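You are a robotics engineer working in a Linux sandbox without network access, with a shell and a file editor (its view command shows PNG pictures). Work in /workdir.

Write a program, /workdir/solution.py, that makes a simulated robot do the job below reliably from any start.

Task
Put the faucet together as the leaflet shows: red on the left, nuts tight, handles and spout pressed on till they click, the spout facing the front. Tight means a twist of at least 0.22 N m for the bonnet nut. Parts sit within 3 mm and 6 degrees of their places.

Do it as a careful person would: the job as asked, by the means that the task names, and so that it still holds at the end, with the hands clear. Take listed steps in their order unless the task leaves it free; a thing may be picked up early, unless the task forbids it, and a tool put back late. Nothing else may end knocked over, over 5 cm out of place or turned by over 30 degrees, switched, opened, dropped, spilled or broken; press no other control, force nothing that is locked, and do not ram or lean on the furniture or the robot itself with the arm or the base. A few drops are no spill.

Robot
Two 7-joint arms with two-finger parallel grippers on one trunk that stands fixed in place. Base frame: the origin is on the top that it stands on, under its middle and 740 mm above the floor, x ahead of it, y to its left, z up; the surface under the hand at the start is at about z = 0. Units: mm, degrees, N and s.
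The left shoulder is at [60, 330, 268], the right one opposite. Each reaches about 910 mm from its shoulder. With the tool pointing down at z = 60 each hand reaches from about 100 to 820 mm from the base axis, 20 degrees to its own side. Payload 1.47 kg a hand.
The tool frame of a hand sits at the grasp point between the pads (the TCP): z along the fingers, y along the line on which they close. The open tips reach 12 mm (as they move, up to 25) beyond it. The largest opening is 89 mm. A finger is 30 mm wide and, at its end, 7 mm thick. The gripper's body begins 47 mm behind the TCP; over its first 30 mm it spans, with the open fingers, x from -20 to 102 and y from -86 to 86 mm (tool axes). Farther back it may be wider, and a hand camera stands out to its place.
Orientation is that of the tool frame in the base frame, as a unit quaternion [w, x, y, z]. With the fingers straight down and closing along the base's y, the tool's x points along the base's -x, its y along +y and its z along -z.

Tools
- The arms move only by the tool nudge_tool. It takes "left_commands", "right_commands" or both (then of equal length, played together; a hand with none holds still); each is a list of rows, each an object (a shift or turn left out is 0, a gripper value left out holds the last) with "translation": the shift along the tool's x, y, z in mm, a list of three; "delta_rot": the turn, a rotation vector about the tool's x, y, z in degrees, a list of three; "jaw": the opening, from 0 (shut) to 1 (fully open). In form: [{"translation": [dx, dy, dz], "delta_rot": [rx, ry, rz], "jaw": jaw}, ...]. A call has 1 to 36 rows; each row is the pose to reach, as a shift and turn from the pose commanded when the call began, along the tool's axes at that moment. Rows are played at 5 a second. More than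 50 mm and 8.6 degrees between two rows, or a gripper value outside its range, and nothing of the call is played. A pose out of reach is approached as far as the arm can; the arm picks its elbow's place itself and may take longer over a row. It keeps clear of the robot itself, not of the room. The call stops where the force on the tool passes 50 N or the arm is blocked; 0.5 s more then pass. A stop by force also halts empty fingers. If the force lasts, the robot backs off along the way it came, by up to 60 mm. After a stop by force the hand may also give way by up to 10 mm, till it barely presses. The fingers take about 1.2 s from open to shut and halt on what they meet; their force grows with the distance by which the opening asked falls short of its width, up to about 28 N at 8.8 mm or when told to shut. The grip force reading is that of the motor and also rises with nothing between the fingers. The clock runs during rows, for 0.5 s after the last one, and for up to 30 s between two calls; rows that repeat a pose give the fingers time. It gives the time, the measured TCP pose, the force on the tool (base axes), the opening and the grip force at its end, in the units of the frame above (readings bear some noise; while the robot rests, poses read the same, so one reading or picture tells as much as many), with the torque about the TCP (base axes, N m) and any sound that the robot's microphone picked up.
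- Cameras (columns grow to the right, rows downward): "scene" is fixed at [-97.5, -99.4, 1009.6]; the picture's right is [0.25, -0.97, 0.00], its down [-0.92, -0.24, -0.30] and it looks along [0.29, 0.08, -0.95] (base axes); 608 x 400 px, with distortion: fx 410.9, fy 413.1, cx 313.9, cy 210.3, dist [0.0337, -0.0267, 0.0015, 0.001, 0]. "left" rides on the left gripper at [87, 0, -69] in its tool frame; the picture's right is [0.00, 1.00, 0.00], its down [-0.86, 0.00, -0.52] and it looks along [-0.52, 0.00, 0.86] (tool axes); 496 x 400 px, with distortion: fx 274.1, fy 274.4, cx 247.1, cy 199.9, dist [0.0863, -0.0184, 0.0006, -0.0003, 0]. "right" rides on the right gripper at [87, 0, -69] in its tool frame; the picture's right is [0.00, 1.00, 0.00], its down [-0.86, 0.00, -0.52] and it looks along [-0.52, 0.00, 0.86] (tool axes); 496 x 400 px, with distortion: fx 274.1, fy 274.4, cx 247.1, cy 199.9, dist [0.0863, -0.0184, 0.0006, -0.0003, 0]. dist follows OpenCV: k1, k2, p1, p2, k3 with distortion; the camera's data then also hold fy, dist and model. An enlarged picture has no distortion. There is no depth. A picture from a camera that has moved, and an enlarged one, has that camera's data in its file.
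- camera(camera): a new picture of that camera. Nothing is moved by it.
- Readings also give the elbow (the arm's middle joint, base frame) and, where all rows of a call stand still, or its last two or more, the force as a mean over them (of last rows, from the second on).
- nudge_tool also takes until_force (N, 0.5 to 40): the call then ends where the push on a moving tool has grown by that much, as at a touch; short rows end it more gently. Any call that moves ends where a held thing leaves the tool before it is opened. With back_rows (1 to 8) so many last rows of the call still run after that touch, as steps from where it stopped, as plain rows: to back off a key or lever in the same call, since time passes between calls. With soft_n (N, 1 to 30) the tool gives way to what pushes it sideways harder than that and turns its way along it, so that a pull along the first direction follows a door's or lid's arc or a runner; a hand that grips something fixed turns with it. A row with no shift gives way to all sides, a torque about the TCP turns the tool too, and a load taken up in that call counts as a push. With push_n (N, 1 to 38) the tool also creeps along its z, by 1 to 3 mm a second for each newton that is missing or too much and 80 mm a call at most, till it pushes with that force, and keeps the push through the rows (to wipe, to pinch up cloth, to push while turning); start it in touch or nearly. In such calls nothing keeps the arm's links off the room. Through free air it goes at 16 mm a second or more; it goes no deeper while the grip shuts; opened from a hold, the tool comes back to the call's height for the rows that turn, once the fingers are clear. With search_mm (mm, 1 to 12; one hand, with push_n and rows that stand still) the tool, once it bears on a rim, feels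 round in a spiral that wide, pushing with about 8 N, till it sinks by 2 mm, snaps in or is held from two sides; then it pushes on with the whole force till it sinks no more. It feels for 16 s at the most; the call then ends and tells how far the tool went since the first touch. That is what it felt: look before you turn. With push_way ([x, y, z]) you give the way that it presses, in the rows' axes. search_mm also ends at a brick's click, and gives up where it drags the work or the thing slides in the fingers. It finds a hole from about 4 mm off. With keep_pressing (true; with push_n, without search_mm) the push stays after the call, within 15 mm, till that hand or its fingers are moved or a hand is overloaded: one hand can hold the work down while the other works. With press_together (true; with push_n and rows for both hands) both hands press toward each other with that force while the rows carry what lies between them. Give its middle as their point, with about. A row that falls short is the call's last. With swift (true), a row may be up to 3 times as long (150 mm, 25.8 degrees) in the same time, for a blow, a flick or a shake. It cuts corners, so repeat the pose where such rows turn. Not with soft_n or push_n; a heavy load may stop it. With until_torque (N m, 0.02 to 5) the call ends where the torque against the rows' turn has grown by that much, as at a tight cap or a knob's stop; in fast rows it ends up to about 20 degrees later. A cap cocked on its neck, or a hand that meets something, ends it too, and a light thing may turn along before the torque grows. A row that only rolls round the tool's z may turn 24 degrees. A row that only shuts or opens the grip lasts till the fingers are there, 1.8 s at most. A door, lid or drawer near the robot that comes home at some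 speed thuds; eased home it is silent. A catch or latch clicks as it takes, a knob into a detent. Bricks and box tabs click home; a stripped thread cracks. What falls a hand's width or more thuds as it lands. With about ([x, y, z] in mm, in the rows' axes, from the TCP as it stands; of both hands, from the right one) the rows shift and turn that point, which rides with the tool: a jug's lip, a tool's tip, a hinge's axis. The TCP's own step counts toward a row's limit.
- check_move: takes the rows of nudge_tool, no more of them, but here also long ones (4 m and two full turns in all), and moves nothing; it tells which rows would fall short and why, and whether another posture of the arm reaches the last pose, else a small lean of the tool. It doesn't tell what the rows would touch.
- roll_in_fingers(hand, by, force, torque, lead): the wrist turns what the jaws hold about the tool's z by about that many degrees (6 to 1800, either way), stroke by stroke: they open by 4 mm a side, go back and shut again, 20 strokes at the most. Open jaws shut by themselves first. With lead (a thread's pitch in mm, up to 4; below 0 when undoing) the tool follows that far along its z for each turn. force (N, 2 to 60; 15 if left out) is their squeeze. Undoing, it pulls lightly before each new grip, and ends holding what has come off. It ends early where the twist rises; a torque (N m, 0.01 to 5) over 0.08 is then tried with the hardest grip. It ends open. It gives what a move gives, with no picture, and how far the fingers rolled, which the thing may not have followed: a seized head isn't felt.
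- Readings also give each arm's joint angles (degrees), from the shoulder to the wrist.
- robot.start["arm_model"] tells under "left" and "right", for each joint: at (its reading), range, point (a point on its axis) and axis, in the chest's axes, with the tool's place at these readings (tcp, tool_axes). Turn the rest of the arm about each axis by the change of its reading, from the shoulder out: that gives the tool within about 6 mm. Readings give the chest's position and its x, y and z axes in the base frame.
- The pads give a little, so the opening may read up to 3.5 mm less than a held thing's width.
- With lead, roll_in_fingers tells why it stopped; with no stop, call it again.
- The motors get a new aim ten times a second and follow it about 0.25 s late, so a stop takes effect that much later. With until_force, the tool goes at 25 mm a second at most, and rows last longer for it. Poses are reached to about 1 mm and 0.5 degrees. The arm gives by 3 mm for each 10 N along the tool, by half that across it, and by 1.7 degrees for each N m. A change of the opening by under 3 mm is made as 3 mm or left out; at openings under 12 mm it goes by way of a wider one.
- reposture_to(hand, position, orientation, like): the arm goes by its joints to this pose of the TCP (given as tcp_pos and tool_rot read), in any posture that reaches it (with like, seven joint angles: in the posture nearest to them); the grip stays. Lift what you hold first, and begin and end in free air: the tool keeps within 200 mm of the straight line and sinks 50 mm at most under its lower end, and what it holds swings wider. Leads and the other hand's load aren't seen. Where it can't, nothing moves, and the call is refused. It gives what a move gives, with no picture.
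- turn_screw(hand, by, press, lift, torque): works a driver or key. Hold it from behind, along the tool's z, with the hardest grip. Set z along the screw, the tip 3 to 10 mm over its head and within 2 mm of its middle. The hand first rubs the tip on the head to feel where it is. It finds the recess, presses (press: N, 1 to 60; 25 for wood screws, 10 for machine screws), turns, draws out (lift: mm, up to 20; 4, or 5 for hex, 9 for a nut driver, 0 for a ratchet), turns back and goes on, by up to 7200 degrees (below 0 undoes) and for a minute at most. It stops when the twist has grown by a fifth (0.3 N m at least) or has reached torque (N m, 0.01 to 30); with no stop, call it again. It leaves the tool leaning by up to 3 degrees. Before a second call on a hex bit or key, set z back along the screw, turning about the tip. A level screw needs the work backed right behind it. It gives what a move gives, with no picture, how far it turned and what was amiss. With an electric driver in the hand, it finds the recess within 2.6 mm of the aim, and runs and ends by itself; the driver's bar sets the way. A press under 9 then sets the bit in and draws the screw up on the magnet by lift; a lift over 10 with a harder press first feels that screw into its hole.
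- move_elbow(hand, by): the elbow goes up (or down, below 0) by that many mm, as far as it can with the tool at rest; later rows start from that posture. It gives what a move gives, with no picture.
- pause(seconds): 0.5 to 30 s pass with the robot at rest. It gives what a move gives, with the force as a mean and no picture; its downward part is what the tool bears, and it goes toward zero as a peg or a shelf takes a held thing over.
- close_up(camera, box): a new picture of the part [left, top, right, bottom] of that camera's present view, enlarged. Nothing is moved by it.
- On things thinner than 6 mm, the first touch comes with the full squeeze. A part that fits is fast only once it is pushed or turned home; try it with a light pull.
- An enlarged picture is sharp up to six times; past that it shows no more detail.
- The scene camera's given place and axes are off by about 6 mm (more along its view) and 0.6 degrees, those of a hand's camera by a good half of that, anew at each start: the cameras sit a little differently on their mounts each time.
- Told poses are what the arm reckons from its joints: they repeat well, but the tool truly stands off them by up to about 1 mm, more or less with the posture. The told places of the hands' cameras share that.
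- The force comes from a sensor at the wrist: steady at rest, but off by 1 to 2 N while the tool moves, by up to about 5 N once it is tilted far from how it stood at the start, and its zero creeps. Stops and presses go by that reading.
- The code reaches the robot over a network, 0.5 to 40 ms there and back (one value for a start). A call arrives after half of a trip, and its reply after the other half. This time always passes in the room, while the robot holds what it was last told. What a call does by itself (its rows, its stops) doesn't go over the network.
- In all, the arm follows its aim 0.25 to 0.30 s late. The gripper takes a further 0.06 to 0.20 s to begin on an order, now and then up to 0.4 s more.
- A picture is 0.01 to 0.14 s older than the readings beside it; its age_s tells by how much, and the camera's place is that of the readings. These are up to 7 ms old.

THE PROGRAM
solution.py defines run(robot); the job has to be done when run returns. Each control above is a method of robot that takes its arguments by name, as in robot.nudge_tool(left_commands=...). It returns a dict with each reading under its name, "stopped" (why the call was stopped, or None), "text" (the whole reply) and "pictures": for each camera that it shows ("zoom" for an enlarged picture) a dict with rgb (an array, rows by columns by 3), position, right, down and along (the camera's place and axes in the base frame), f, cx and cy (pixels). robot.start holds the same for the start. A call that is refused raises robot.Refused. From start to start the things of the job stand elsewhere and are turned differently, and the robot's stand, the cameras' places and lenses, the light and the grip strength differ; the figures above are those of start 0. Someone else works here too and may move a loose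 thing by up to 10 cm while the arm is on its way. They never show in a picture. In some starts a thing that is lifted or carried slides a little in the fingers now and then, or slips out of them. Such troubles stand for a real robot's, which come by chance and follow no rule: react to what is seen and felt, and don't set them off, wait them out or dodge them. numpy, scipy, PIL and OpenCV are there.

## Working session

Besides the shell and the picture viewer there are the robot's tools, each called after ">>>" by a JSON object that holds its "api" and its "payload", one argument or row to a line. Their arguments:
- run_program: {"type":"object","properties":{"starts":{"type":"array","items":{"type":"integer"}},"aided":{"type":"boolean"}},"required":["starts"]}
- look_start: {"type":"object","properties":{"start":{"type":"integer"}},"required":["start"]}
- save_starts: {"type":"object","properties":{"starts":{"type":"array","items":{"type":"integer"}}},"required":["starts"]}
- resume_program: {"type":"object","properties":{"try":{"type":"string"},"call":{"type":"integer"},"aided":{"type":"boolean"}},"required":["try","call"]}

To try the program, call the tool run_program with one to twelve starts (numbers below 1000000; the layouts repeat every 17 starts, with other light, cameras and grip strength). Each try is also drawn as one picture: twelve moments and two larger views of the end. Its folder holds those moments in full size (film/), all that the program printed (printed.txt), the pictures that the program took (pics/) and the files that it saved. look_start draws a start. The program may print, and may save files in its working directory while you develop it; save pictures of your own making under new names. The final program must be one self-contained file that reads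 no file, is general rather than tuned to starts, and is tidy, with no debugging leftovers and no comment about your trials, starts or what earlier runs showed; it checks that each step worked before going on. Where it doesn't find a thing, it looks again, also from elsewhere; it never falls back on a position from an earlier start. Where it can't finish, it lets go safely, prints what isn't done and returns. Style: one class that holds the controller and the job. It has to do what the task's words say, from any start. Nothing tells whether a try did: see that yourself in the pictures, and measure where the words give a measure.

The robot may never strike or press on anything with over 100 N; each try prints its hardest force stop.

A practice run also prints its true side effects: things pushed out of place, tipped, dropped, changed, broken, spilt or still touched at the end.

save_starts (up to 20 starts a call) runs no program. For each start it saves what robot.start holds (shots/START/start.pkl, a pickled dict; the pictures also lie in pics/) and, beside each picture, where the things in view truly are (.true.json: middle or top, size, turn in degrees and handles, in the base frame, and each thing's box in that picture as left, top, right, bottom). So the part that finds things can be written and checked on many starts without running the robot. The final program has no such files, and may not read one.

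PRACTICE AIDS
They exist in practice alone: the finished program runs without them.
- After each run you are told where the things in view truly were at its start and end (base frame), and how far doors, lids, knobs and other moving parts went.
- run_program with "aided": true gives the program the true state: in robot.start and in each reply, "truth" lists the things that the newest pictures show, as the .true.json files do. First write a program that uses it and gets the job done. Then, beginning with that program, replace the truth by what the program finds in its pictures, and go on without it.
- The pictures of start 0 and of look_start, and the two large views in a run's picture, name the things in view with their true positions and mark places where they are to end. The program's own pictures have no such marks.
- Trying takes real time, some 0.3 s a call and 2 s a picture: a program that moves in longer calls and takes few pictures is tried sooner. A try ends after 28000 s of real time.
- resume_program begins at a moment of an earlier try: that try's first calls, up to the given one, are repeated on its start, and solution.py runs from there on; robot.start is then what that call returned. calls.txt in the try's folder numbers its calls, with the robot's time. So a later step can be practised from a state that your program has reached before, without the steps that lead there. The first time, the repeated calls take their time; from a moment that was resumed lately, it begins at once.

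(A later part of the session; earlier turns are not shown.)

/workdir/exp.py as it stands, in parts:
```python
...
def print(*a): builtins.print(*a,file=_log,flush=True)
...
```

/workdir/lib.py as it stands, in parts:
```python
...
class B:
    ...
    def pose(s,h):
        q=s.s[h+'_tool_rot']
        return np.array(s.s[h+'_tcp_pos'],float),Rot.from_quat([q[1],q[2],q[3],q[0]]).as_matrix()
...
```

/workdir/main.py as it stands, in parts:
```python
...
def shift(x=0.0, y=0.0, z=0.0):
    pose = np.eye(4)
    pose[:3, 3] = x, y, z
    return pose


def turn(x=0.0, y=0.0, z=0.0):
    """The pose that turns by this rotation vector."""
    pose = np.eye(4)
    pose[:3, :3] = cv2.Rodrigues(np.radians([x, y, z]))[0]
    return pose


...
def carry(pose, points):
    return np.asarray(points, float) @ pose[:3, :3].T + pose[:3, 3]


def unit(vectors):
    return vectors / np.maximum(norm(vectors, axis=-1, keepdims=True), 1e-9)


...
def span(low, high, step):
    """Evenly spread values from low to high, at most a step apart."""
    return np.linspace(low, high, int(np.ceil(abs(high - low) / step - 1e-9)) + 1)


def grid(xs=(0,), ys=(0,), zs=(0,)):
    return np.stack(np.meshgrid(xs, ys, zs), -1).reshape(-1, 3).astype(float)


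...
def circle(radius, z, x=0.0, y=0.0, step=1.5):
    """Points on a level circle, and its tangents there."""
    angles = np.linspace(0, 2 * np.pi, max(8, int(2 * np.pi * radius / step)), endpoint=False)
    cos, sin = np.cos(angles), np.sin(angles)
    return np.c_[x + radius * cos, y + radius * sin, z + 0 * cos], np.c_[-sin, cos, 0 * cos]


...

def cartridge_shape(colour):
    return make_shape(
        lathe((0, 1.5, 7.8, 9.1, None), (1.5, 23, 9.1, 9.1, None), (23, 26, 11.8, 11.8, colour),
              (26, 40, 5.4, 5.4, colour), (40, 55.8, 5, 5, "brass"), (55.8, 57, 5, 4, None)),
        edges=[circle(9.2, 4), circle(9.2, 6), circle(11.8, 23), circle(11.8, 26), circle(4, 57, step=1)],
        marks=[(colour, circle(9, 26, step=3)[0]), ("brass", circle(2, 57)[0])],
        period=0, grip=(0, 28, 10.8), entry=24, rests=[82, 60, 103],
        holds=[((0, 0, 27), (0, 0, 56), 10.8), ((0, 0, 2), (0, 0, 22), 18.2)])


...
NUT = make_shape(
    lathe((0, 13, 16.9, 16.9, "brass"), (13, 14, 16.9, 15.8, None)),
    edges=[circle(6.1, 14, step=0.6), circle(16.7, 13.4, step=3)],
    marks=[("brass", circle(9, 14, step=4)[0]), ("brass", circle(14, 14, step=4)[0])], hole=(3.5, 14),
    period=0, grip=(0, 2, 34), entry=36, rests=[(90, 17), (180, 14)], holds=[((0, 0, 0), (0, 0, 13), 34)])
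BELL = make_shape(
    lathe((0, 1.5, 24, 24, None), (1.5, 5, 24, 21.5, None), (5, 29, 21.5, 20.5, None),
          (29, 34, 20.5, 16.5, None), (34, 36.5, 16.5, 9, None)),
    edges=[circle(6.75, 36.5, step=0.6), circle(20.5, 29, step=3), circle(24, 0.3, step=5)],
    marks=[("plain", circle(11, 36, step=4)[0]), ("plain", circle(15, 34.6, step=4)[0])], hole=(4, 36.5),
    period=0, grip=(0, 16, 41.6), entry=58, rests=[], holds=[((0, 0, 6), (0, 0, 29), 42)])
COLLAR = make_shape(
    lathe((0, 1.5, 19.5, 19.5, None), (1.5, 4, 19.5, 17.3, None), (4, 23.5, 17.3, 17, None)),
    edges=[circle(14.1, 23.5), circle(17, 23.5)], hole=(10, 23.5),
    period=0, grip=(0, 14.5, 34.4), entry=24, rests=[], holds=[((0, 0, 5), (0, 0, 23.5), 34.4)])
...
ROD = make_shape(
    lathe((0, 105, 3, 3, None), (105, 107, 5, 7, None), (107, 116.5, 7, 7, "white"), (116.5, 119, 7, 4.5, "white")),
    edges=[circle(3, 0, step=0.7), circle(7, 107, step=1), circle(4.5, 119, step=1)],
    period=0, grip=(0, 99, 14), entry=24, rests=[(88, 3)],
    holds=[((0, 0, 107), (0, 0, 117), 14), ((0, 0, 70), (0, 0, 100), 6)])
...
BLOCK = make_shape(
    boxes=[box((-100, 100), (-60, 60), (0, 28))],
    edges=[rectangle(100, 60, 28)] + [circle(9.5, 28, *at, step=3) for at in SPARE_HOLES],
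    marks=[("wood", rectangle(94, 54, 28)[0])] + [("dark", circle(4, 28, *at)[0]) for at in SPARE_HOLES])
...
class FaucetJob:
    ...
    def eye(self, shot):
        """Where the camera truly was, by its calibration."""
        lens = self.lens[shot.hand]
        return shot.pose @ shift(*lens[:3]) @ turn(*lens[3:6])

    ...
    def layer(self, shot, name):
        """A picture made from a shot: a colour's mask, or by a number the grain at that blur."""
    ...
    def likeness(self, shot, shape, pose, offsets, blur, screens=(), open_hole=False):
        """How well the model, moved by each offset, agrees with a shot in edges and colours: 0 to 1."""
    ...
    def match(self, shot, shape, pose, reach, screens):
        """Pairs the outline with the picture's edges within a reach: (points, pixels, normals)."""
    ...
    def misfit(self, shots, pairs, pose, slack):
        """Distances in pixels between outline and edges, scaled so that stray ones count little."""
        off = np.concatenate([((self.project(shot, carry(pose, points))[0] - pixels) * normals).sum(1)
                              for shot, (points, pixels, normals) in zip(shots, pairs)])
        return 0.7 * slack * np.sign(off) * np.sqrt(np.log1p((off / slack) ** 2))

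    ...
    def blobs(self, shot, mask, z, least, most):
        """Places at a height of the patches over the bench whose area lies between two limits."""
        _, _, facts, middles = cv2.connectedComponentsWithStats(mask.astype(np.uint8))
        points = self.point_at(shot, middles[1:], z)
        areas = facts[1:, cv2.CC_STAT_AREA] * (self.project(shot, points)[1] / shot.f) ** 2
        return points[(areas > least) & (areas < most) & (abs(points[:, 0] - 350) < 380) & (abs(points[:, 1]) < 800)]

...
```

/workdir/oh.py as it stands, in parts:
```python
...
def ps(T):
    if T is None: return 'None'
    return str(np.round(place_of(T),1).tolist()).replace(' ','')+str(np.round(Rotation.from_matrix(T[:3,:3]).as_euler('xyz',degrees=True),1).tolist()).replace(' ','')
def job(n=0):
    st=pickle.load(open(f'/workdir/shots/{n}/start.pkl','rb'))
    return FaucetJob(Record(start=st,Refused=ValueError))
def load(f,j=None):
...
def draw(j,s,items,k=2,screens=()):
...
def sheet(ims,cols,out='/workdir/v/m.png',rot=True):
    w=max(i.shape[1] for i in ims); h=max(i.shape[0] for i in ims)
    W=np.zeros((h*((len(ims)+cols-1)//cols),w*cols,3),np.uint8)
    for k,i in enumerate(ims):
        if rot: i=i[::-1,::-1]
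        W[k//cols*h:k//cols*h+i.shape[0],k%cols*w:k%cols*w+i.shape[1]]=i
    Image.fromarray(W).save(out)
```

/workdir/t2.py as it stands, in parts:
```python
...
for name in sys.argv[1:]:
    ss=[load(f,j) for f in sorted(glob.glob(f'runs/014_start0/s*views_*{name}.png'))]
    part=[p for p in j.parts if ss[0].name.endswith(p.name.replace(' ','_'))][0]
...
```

View /workdir/v/m.png

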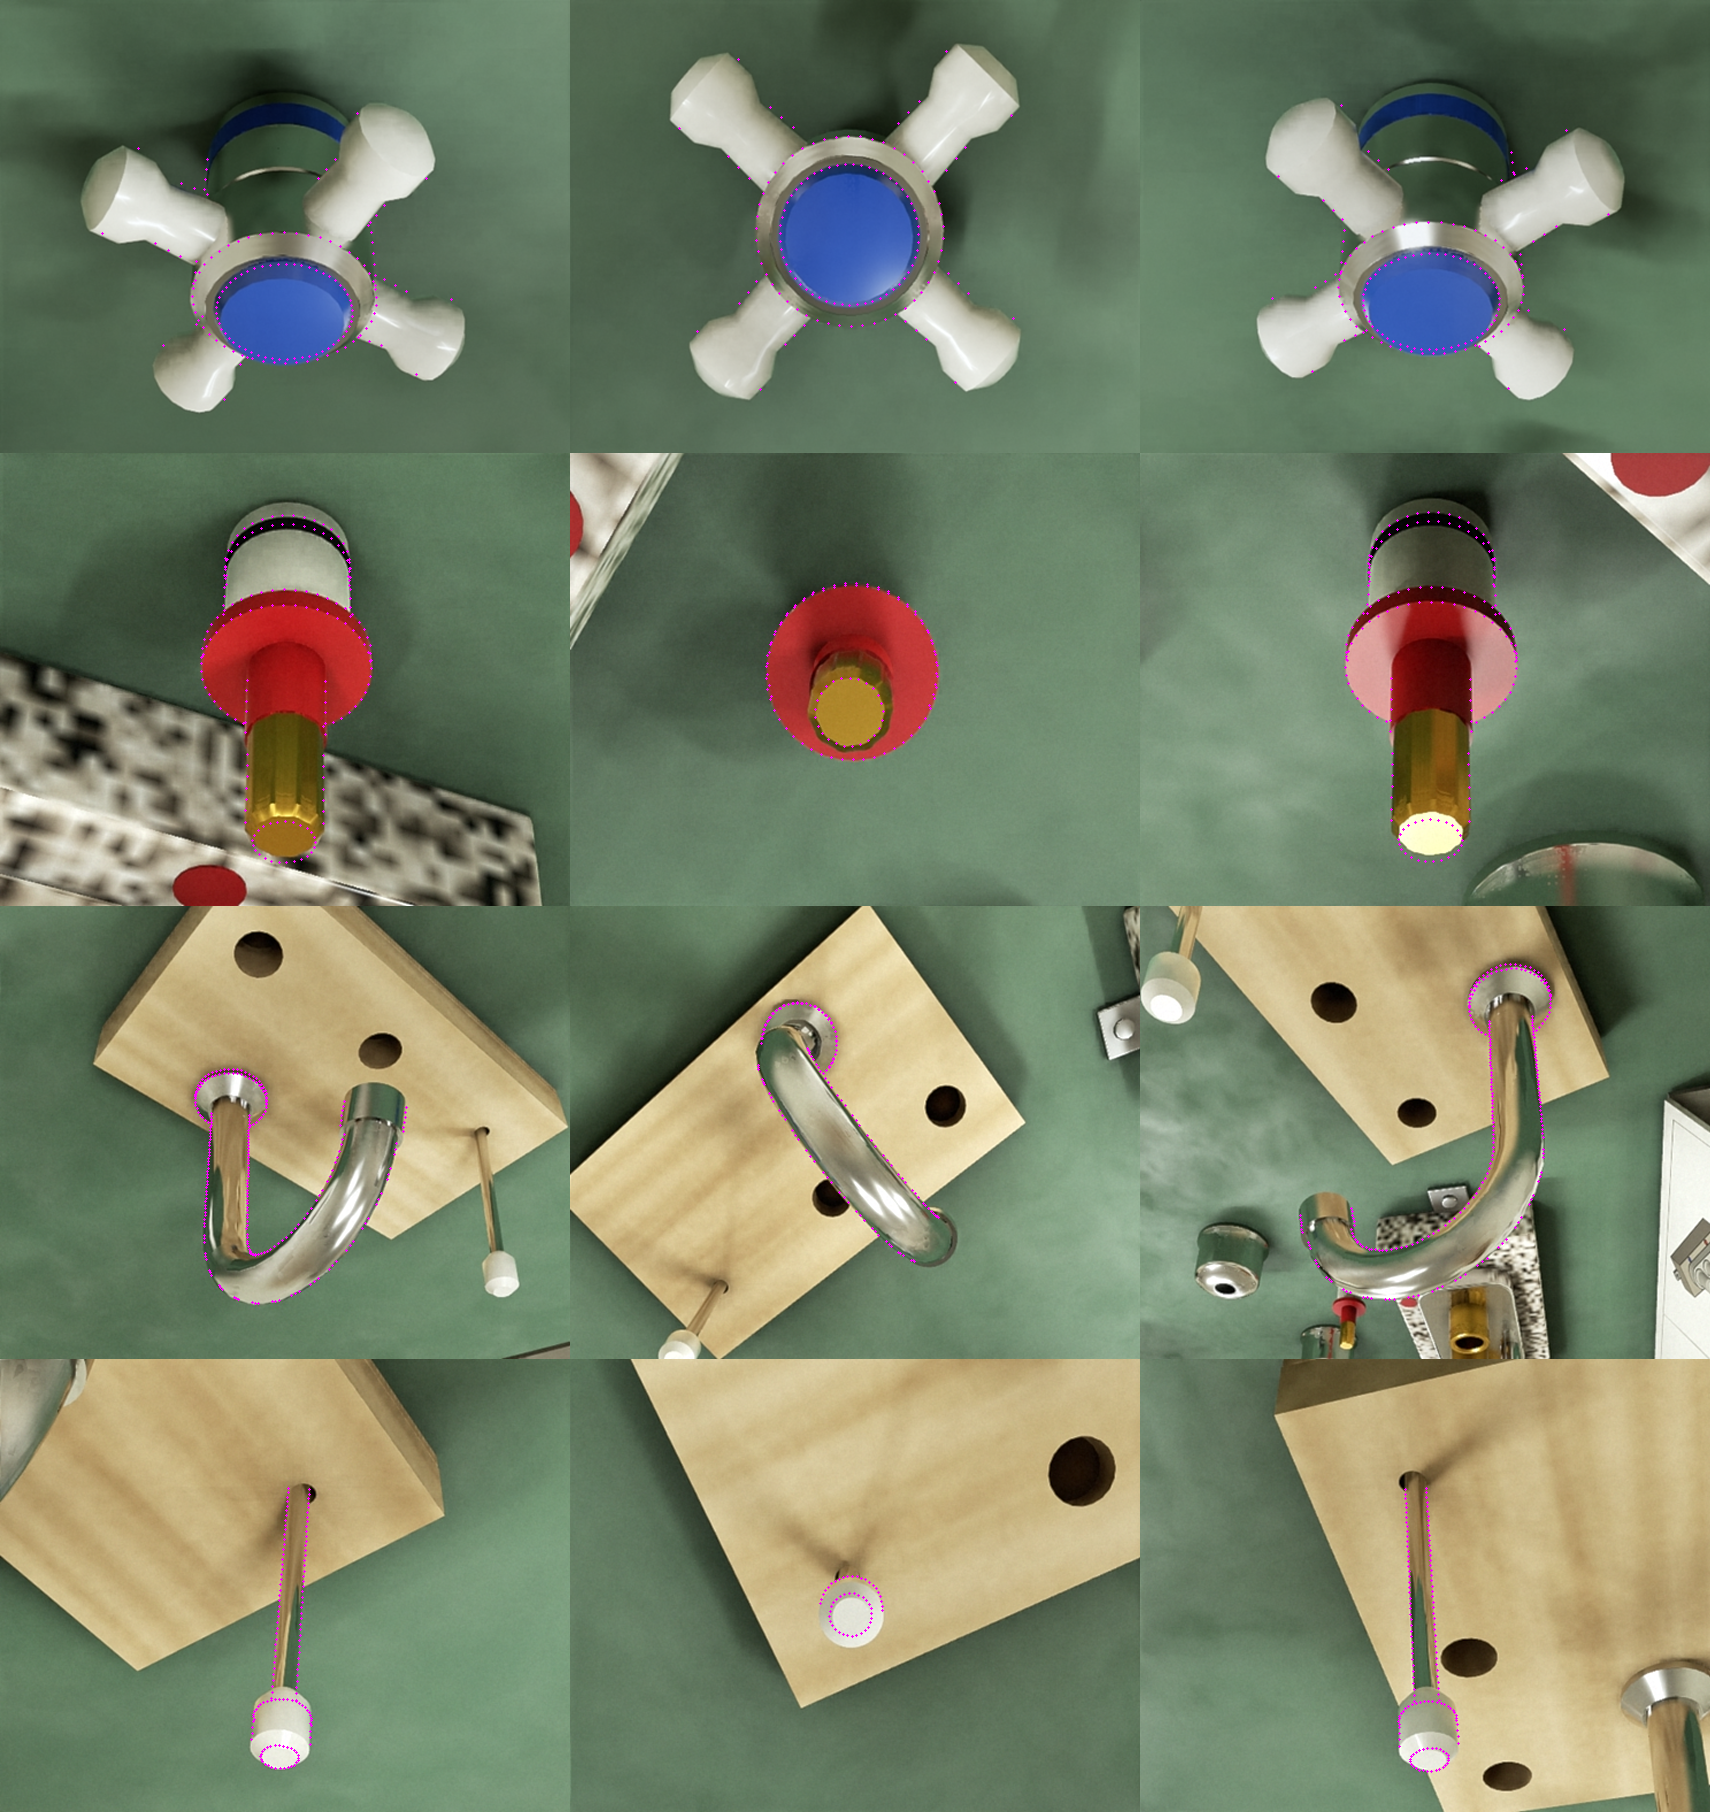

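```bash
cd /workdir && cat > dims.py <<'EOF'
from oh import *
import copy
j=job()
def group(shape,g):
    s=copy.copy(shape); s.spine=np.zeros((0,7)); s.edge_points=s.edge_ways=np.zeros((0,3))
    frames=g.get('frames',[np.eye(4)])
    if 'z' in g:
        p,w=circle(g['r'],g['z'],step=0.5)
        s.edge_points=np.vstack([carry(F,p) for F in frames]); s.edge_ways=np.vstack([w@F[:3,:3].T for F in frames])
    else:
        s.spine=np.array([np.r_[carry(F,(0,0,z)),F[:3,2],g['r']] for F in frames for z in span(*g['zs'],0.5)])
    s.cones=s.cones.copy(); s.cones[:,7:]-=0.6
    return s
def dims(ss,shape,pose,groups,sc=(),tilt=0,zd=0.01):
    x=np.zeros(6+3*len(ss))
    def P(x,k): return shift(*x[6+3*k:9+3*k]*0.1)@pose@shift(x[0]*3,x[1]*3,x[2]*zd)@turn(x[3]*tilt,x[4]*tilt,x[5]*(shape.period>0))
    for reach in (1,0.7,0.4):
        G=[group(shape,g) for g in groups]
        M=[[j.match(s,gs,P(x,k),reach,sc) for gs in G] for k,s in enumerate(ss)]
        def res(v):
            out=[v[:len(x)],v[len(x):]*0.5]
            for k,s in enumerate(ss):
                for i,g in enumerate(groups):
                    p,px,n=M[k][i]
                    if not len(p): continue
                    dr,dz,dh=v[len(x)+3*i:len(x)+3*i+3]
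                    Fs=g.get('frames',[np.eye(4)])
                    loc=np.array([carry(inv(F),p) for F in Fs]); b=(norm(loc[...,:2],axis=2)+1e3*(loc[...,2]<-1)).argmin(0)
                    l=loc[b,np.arange(len(p))]; l=l+np.c_[unit(l[:,:2])*dr,np.full(len(l),dz)]
                    Fs=np.array(Fs)[b]; q=np.einsum('nij,nj->ni',Fs[:,:3,:3],l)+Fs[:,:3,3]
                    if len(g.get('frames',[]))>1: q[:,2]+=dh
                    out.append(j.misfit([s],[(q,px,n)],P(v,k),1.5))
            return np.concatenate(out)
        v=least_squares(res,np.r_[x,np.zeros(3*len(groups))]).x
        x=v[:len(x)]
        for i,g in enumerate(groups):
            dr,dz,dh=v[len(x)+3*i:len(x)+3*i+3]; g['r']+=dr; g['dh']=dh
            if 'z' in g: g['z']+=dz
    print(ps(P(x,0)),x[6:]*.1)
    for g in groups:
        gs=group(shape,g); gs.marks={}
        print('   ',{k:(round(float(v),2) if np.isscalar(v) else v) for k,v in g.items() if k!='frames' and (k!='dh' or abs(v)>1e-3)},[round(float(j.likeness(s,gs,P(x,k),grid(),0.2,sc)[0]),2) for k,s in enumerate(ss)])
    return [draw(j,s,[(group(shape,g),P(x,k)) for g in groups],1.15,sc) for k,s in enumerate(ss)]
C=lambda r,z,**k:dict(r=r,z=z,**k); S=lambda r,a,b,**k:dict(r=r,zs=(a,b),**k)
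def L(name,run='014_start0'): return [load(f,j) for f in sorted(glob.glob(f'runs/{run}/s*views_*{name}.png'))]
if __name__=='__main__':
    A=[shift(z=22)@turn(z=y)@turn(y=90) for y in (0,90,180,270)]
    ims=dims(L('handle'),j.parts[8].shape,shift(343.5,-281.4,.5)@turn(z=-33.3),[C(8.8,30.5),C(11.7,29),C(9.9,30.3),C(11,2),C(11,6.5),S(3.9,13,18,frames=A),S(5.3,22.5,25.5,frames=A),C(5.3,26.3,frames=A),S(11,1,14)])
    dims(L('cartridge'),j.parts[0].shape,shift(283.5,-4.6,.5),[C(9.2,4.6),C(9.2,7.5),C(11.8,23.5),C(11.8,26.7),C(4,57),S(9.1,9,22),S(5.4,28,39),S(5,42,54),C(5.2,41),C(8.6,0.5)])
    dims(L('nut'),NUT,shift(257.1,-159.4,.5),[C(6.1,14),C(16,14),C(17,0.5),S(17,1,12)])
    dims(L('bell'),BELL,shift(240.1,-86.6,.5),[C(6.75,37),C(20.5,29.5),C(24,0.3),S(21,7,27)])
    dims(L('collar'),COLLAR,shift(429.9,-220.6,.5),[C(14.1,23.5),C(17,23.5),C(19.5,0.3),S(17.1,7,23)])
    ss=L('rod'); ims+=dims(ss,ROD,shift(323.9,301.6,6.1)@turn(z=-67)@turn(y=1.4)@turn(x=-2.4),[S(2.8,30,100),S(7,108,115),C(4.5,119),C(7,116.5),C(7,107)],[j.block],tilt=2)
    ss=L('spout','014_start11')
    ims+=[draw(j,s,[],1.15) for s in ss]
    ss=L('block','014_start11'); T=shift(355,341)@turn(z=-90)
    for s in ss:
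        print([tuple(np.round(carry(inv(T),p)[:2],1).tolist()) for p in j.blobs(s,j.layer(s,'smooth').max(2)<95,28.5,150,400)])
    ims+=[draw(j,s,[(BLOCK,T)],1.15) for s in ss]
    sheet(ims,3,rot=False)
EOF
python3 dims.py
```

```text
[343.8,-281.4,0.4][0.0,0.0,-33.3] [ 0.25  0.01 -0.09 -0.2   0.03  0.18 -0.06 -0.04 -0.09]
    {'r': 9.01, 'z': 30.2} [0.56, 0.94, 0.54]
    {'r': 11.99, 'z': 29.07} [0.68, 0.75, 0.69]
    {'r': 9.98, 'z': 31.17} [0.85, 0.72, 0.87]
    {'r': 10.65, 'z': 0.92} [0.67, 0.38, 0.79]
    {'r': 10.41, 'z': 6.93} [0.8, 0.64, 0.91]
    {'r': 3.99, 'zs': (13, 18), 'dh': 0.18} [0.0, 0.91, 0.0]
    {'r': 5.59, 'zs': (22.5, 25.5), 'dh': 0.41} [0.0, 0.94, 0.01]
    {'r': 5.46, 'z': 26.18, 'dh': 0.9} [0.1, 0.43, 0.12]
    {'r': 10.64, 'zs': (1, 14)} [0.59, 0.0, 0.58]
[283.5,-4.6,0.5][0.0,0.0,0.0] [ 0.06 -0.03  0.03 -0.17  0.05  0.    0.11 -0.02 -0.04]
    {'r': 9.21, 'z': 5.12} [0.84, 0.0, 0.88]
    {'r': 9.17, 'z': 7.81} [0.89, 0.0, 0.81]
    {'r': 11.95, 'z': 24.03} [0.76, 0.94, 0.74]
    {'r': 11.81, 'z': 26.69} [0.87, 0.95, 0.9]
    {'r': 4.03, 'z': 56.71} [0.66, 0.9, 0.94]
    {'r': 9.03, 'zs': (9, 22)} [0.64, 0.0, 0.46]
    {'r': 5.39, 'zs': (28, 39)} [0.47, 0.0, 0.9]
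    {'r': 5.07, 'zs': (42, 54)} [0.84, 0.0, 0.97]
    {'r': 5.24, 'z': 39.99} [0.61, 0.61, 0.62]
    {'r': 8.92, 'z': 1.39} [0.79, 0.06, 0.75]
[257.3,-159.3,0.5][0.0,0.0,0.0] [ 0.11  0.09  0.02 -0.11 -0.09 -0.02]
    {'r': 6.11, 'z': 14.07} [1.0, 0.99]
    {'r': 16.05, 'z': 14.09} [0.53, 0.58]
    {'r': 17.05, 'z': 0.73} [0.51, 0.65]
    {'r': 17.22, 'zs': (1, 12)} [0.91, 0.78]
[240.2,-86.6,0.6][0.0,0.0,0.0] [ 0.12  0.13  0.12 -0.03 -0.26 -0.23 -0.09  0.14  0.11]
    {'r': 6.72, 'z': 37.02} [0.98, 0.99, 0.99]
    {'r': 20.32, 'z': 29.58} [0.74, 0.9, 0.73]
    {'r': 24.1, 'z': 0.37} [0.29, 0.54, 0.24]
    {'r': 21.23, 'zs': (7, 27)} [0.66, 0.0, 0.27]
[430.1,-220.4,0.7][0.0,0.0,0.0] [ 0.18  0.1   0.18 -0.08 -0.18 -0.02 -0.1   0.08 -0.16]
    {'r': 14.1, 'z': 23.67} [1.0, 0.99, 1.0]
    {'r': 16.99, 'z': 23.65} [0.94, 0.84, 0.95]
    {'r': 19.52, 'z': 0.21} [0.71, 0.7, 0.39]
    {'r': 17.25, 'zs': (7, 23)} [0.67, 0.0, 0.65]
[324.2,302.7,6.2][-2.1,1.9,-67.0] [ 0.23 -0.04  0.05 -0.19 -0.02  0.03 -0.04  0.06 -0.08]
    {'r': 2.91, 'zs': (30, 100)} [0.77, 0.0, 0.93]
    {'r': 6.92, 'zs': (108, 115)} [0.89, 0.0, 0.93]
    {'r': 4.03, 'z': 119.33} [0.58, 0.53, 0.6]
    {'r': 7.06, 'z': 116.32} [0.88, 0.8, 0.79]
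    {'r': 7.18, 'z': 107.22} [0.34, 0.35, 0.34]
[(75.1, -29.0), (5.1, -29.2), (22.1, 112.0)]
[(38.5, 35.8), (3.8, -29.2), (73.6, -29.1)]
[(72.4, -29.9)]
```

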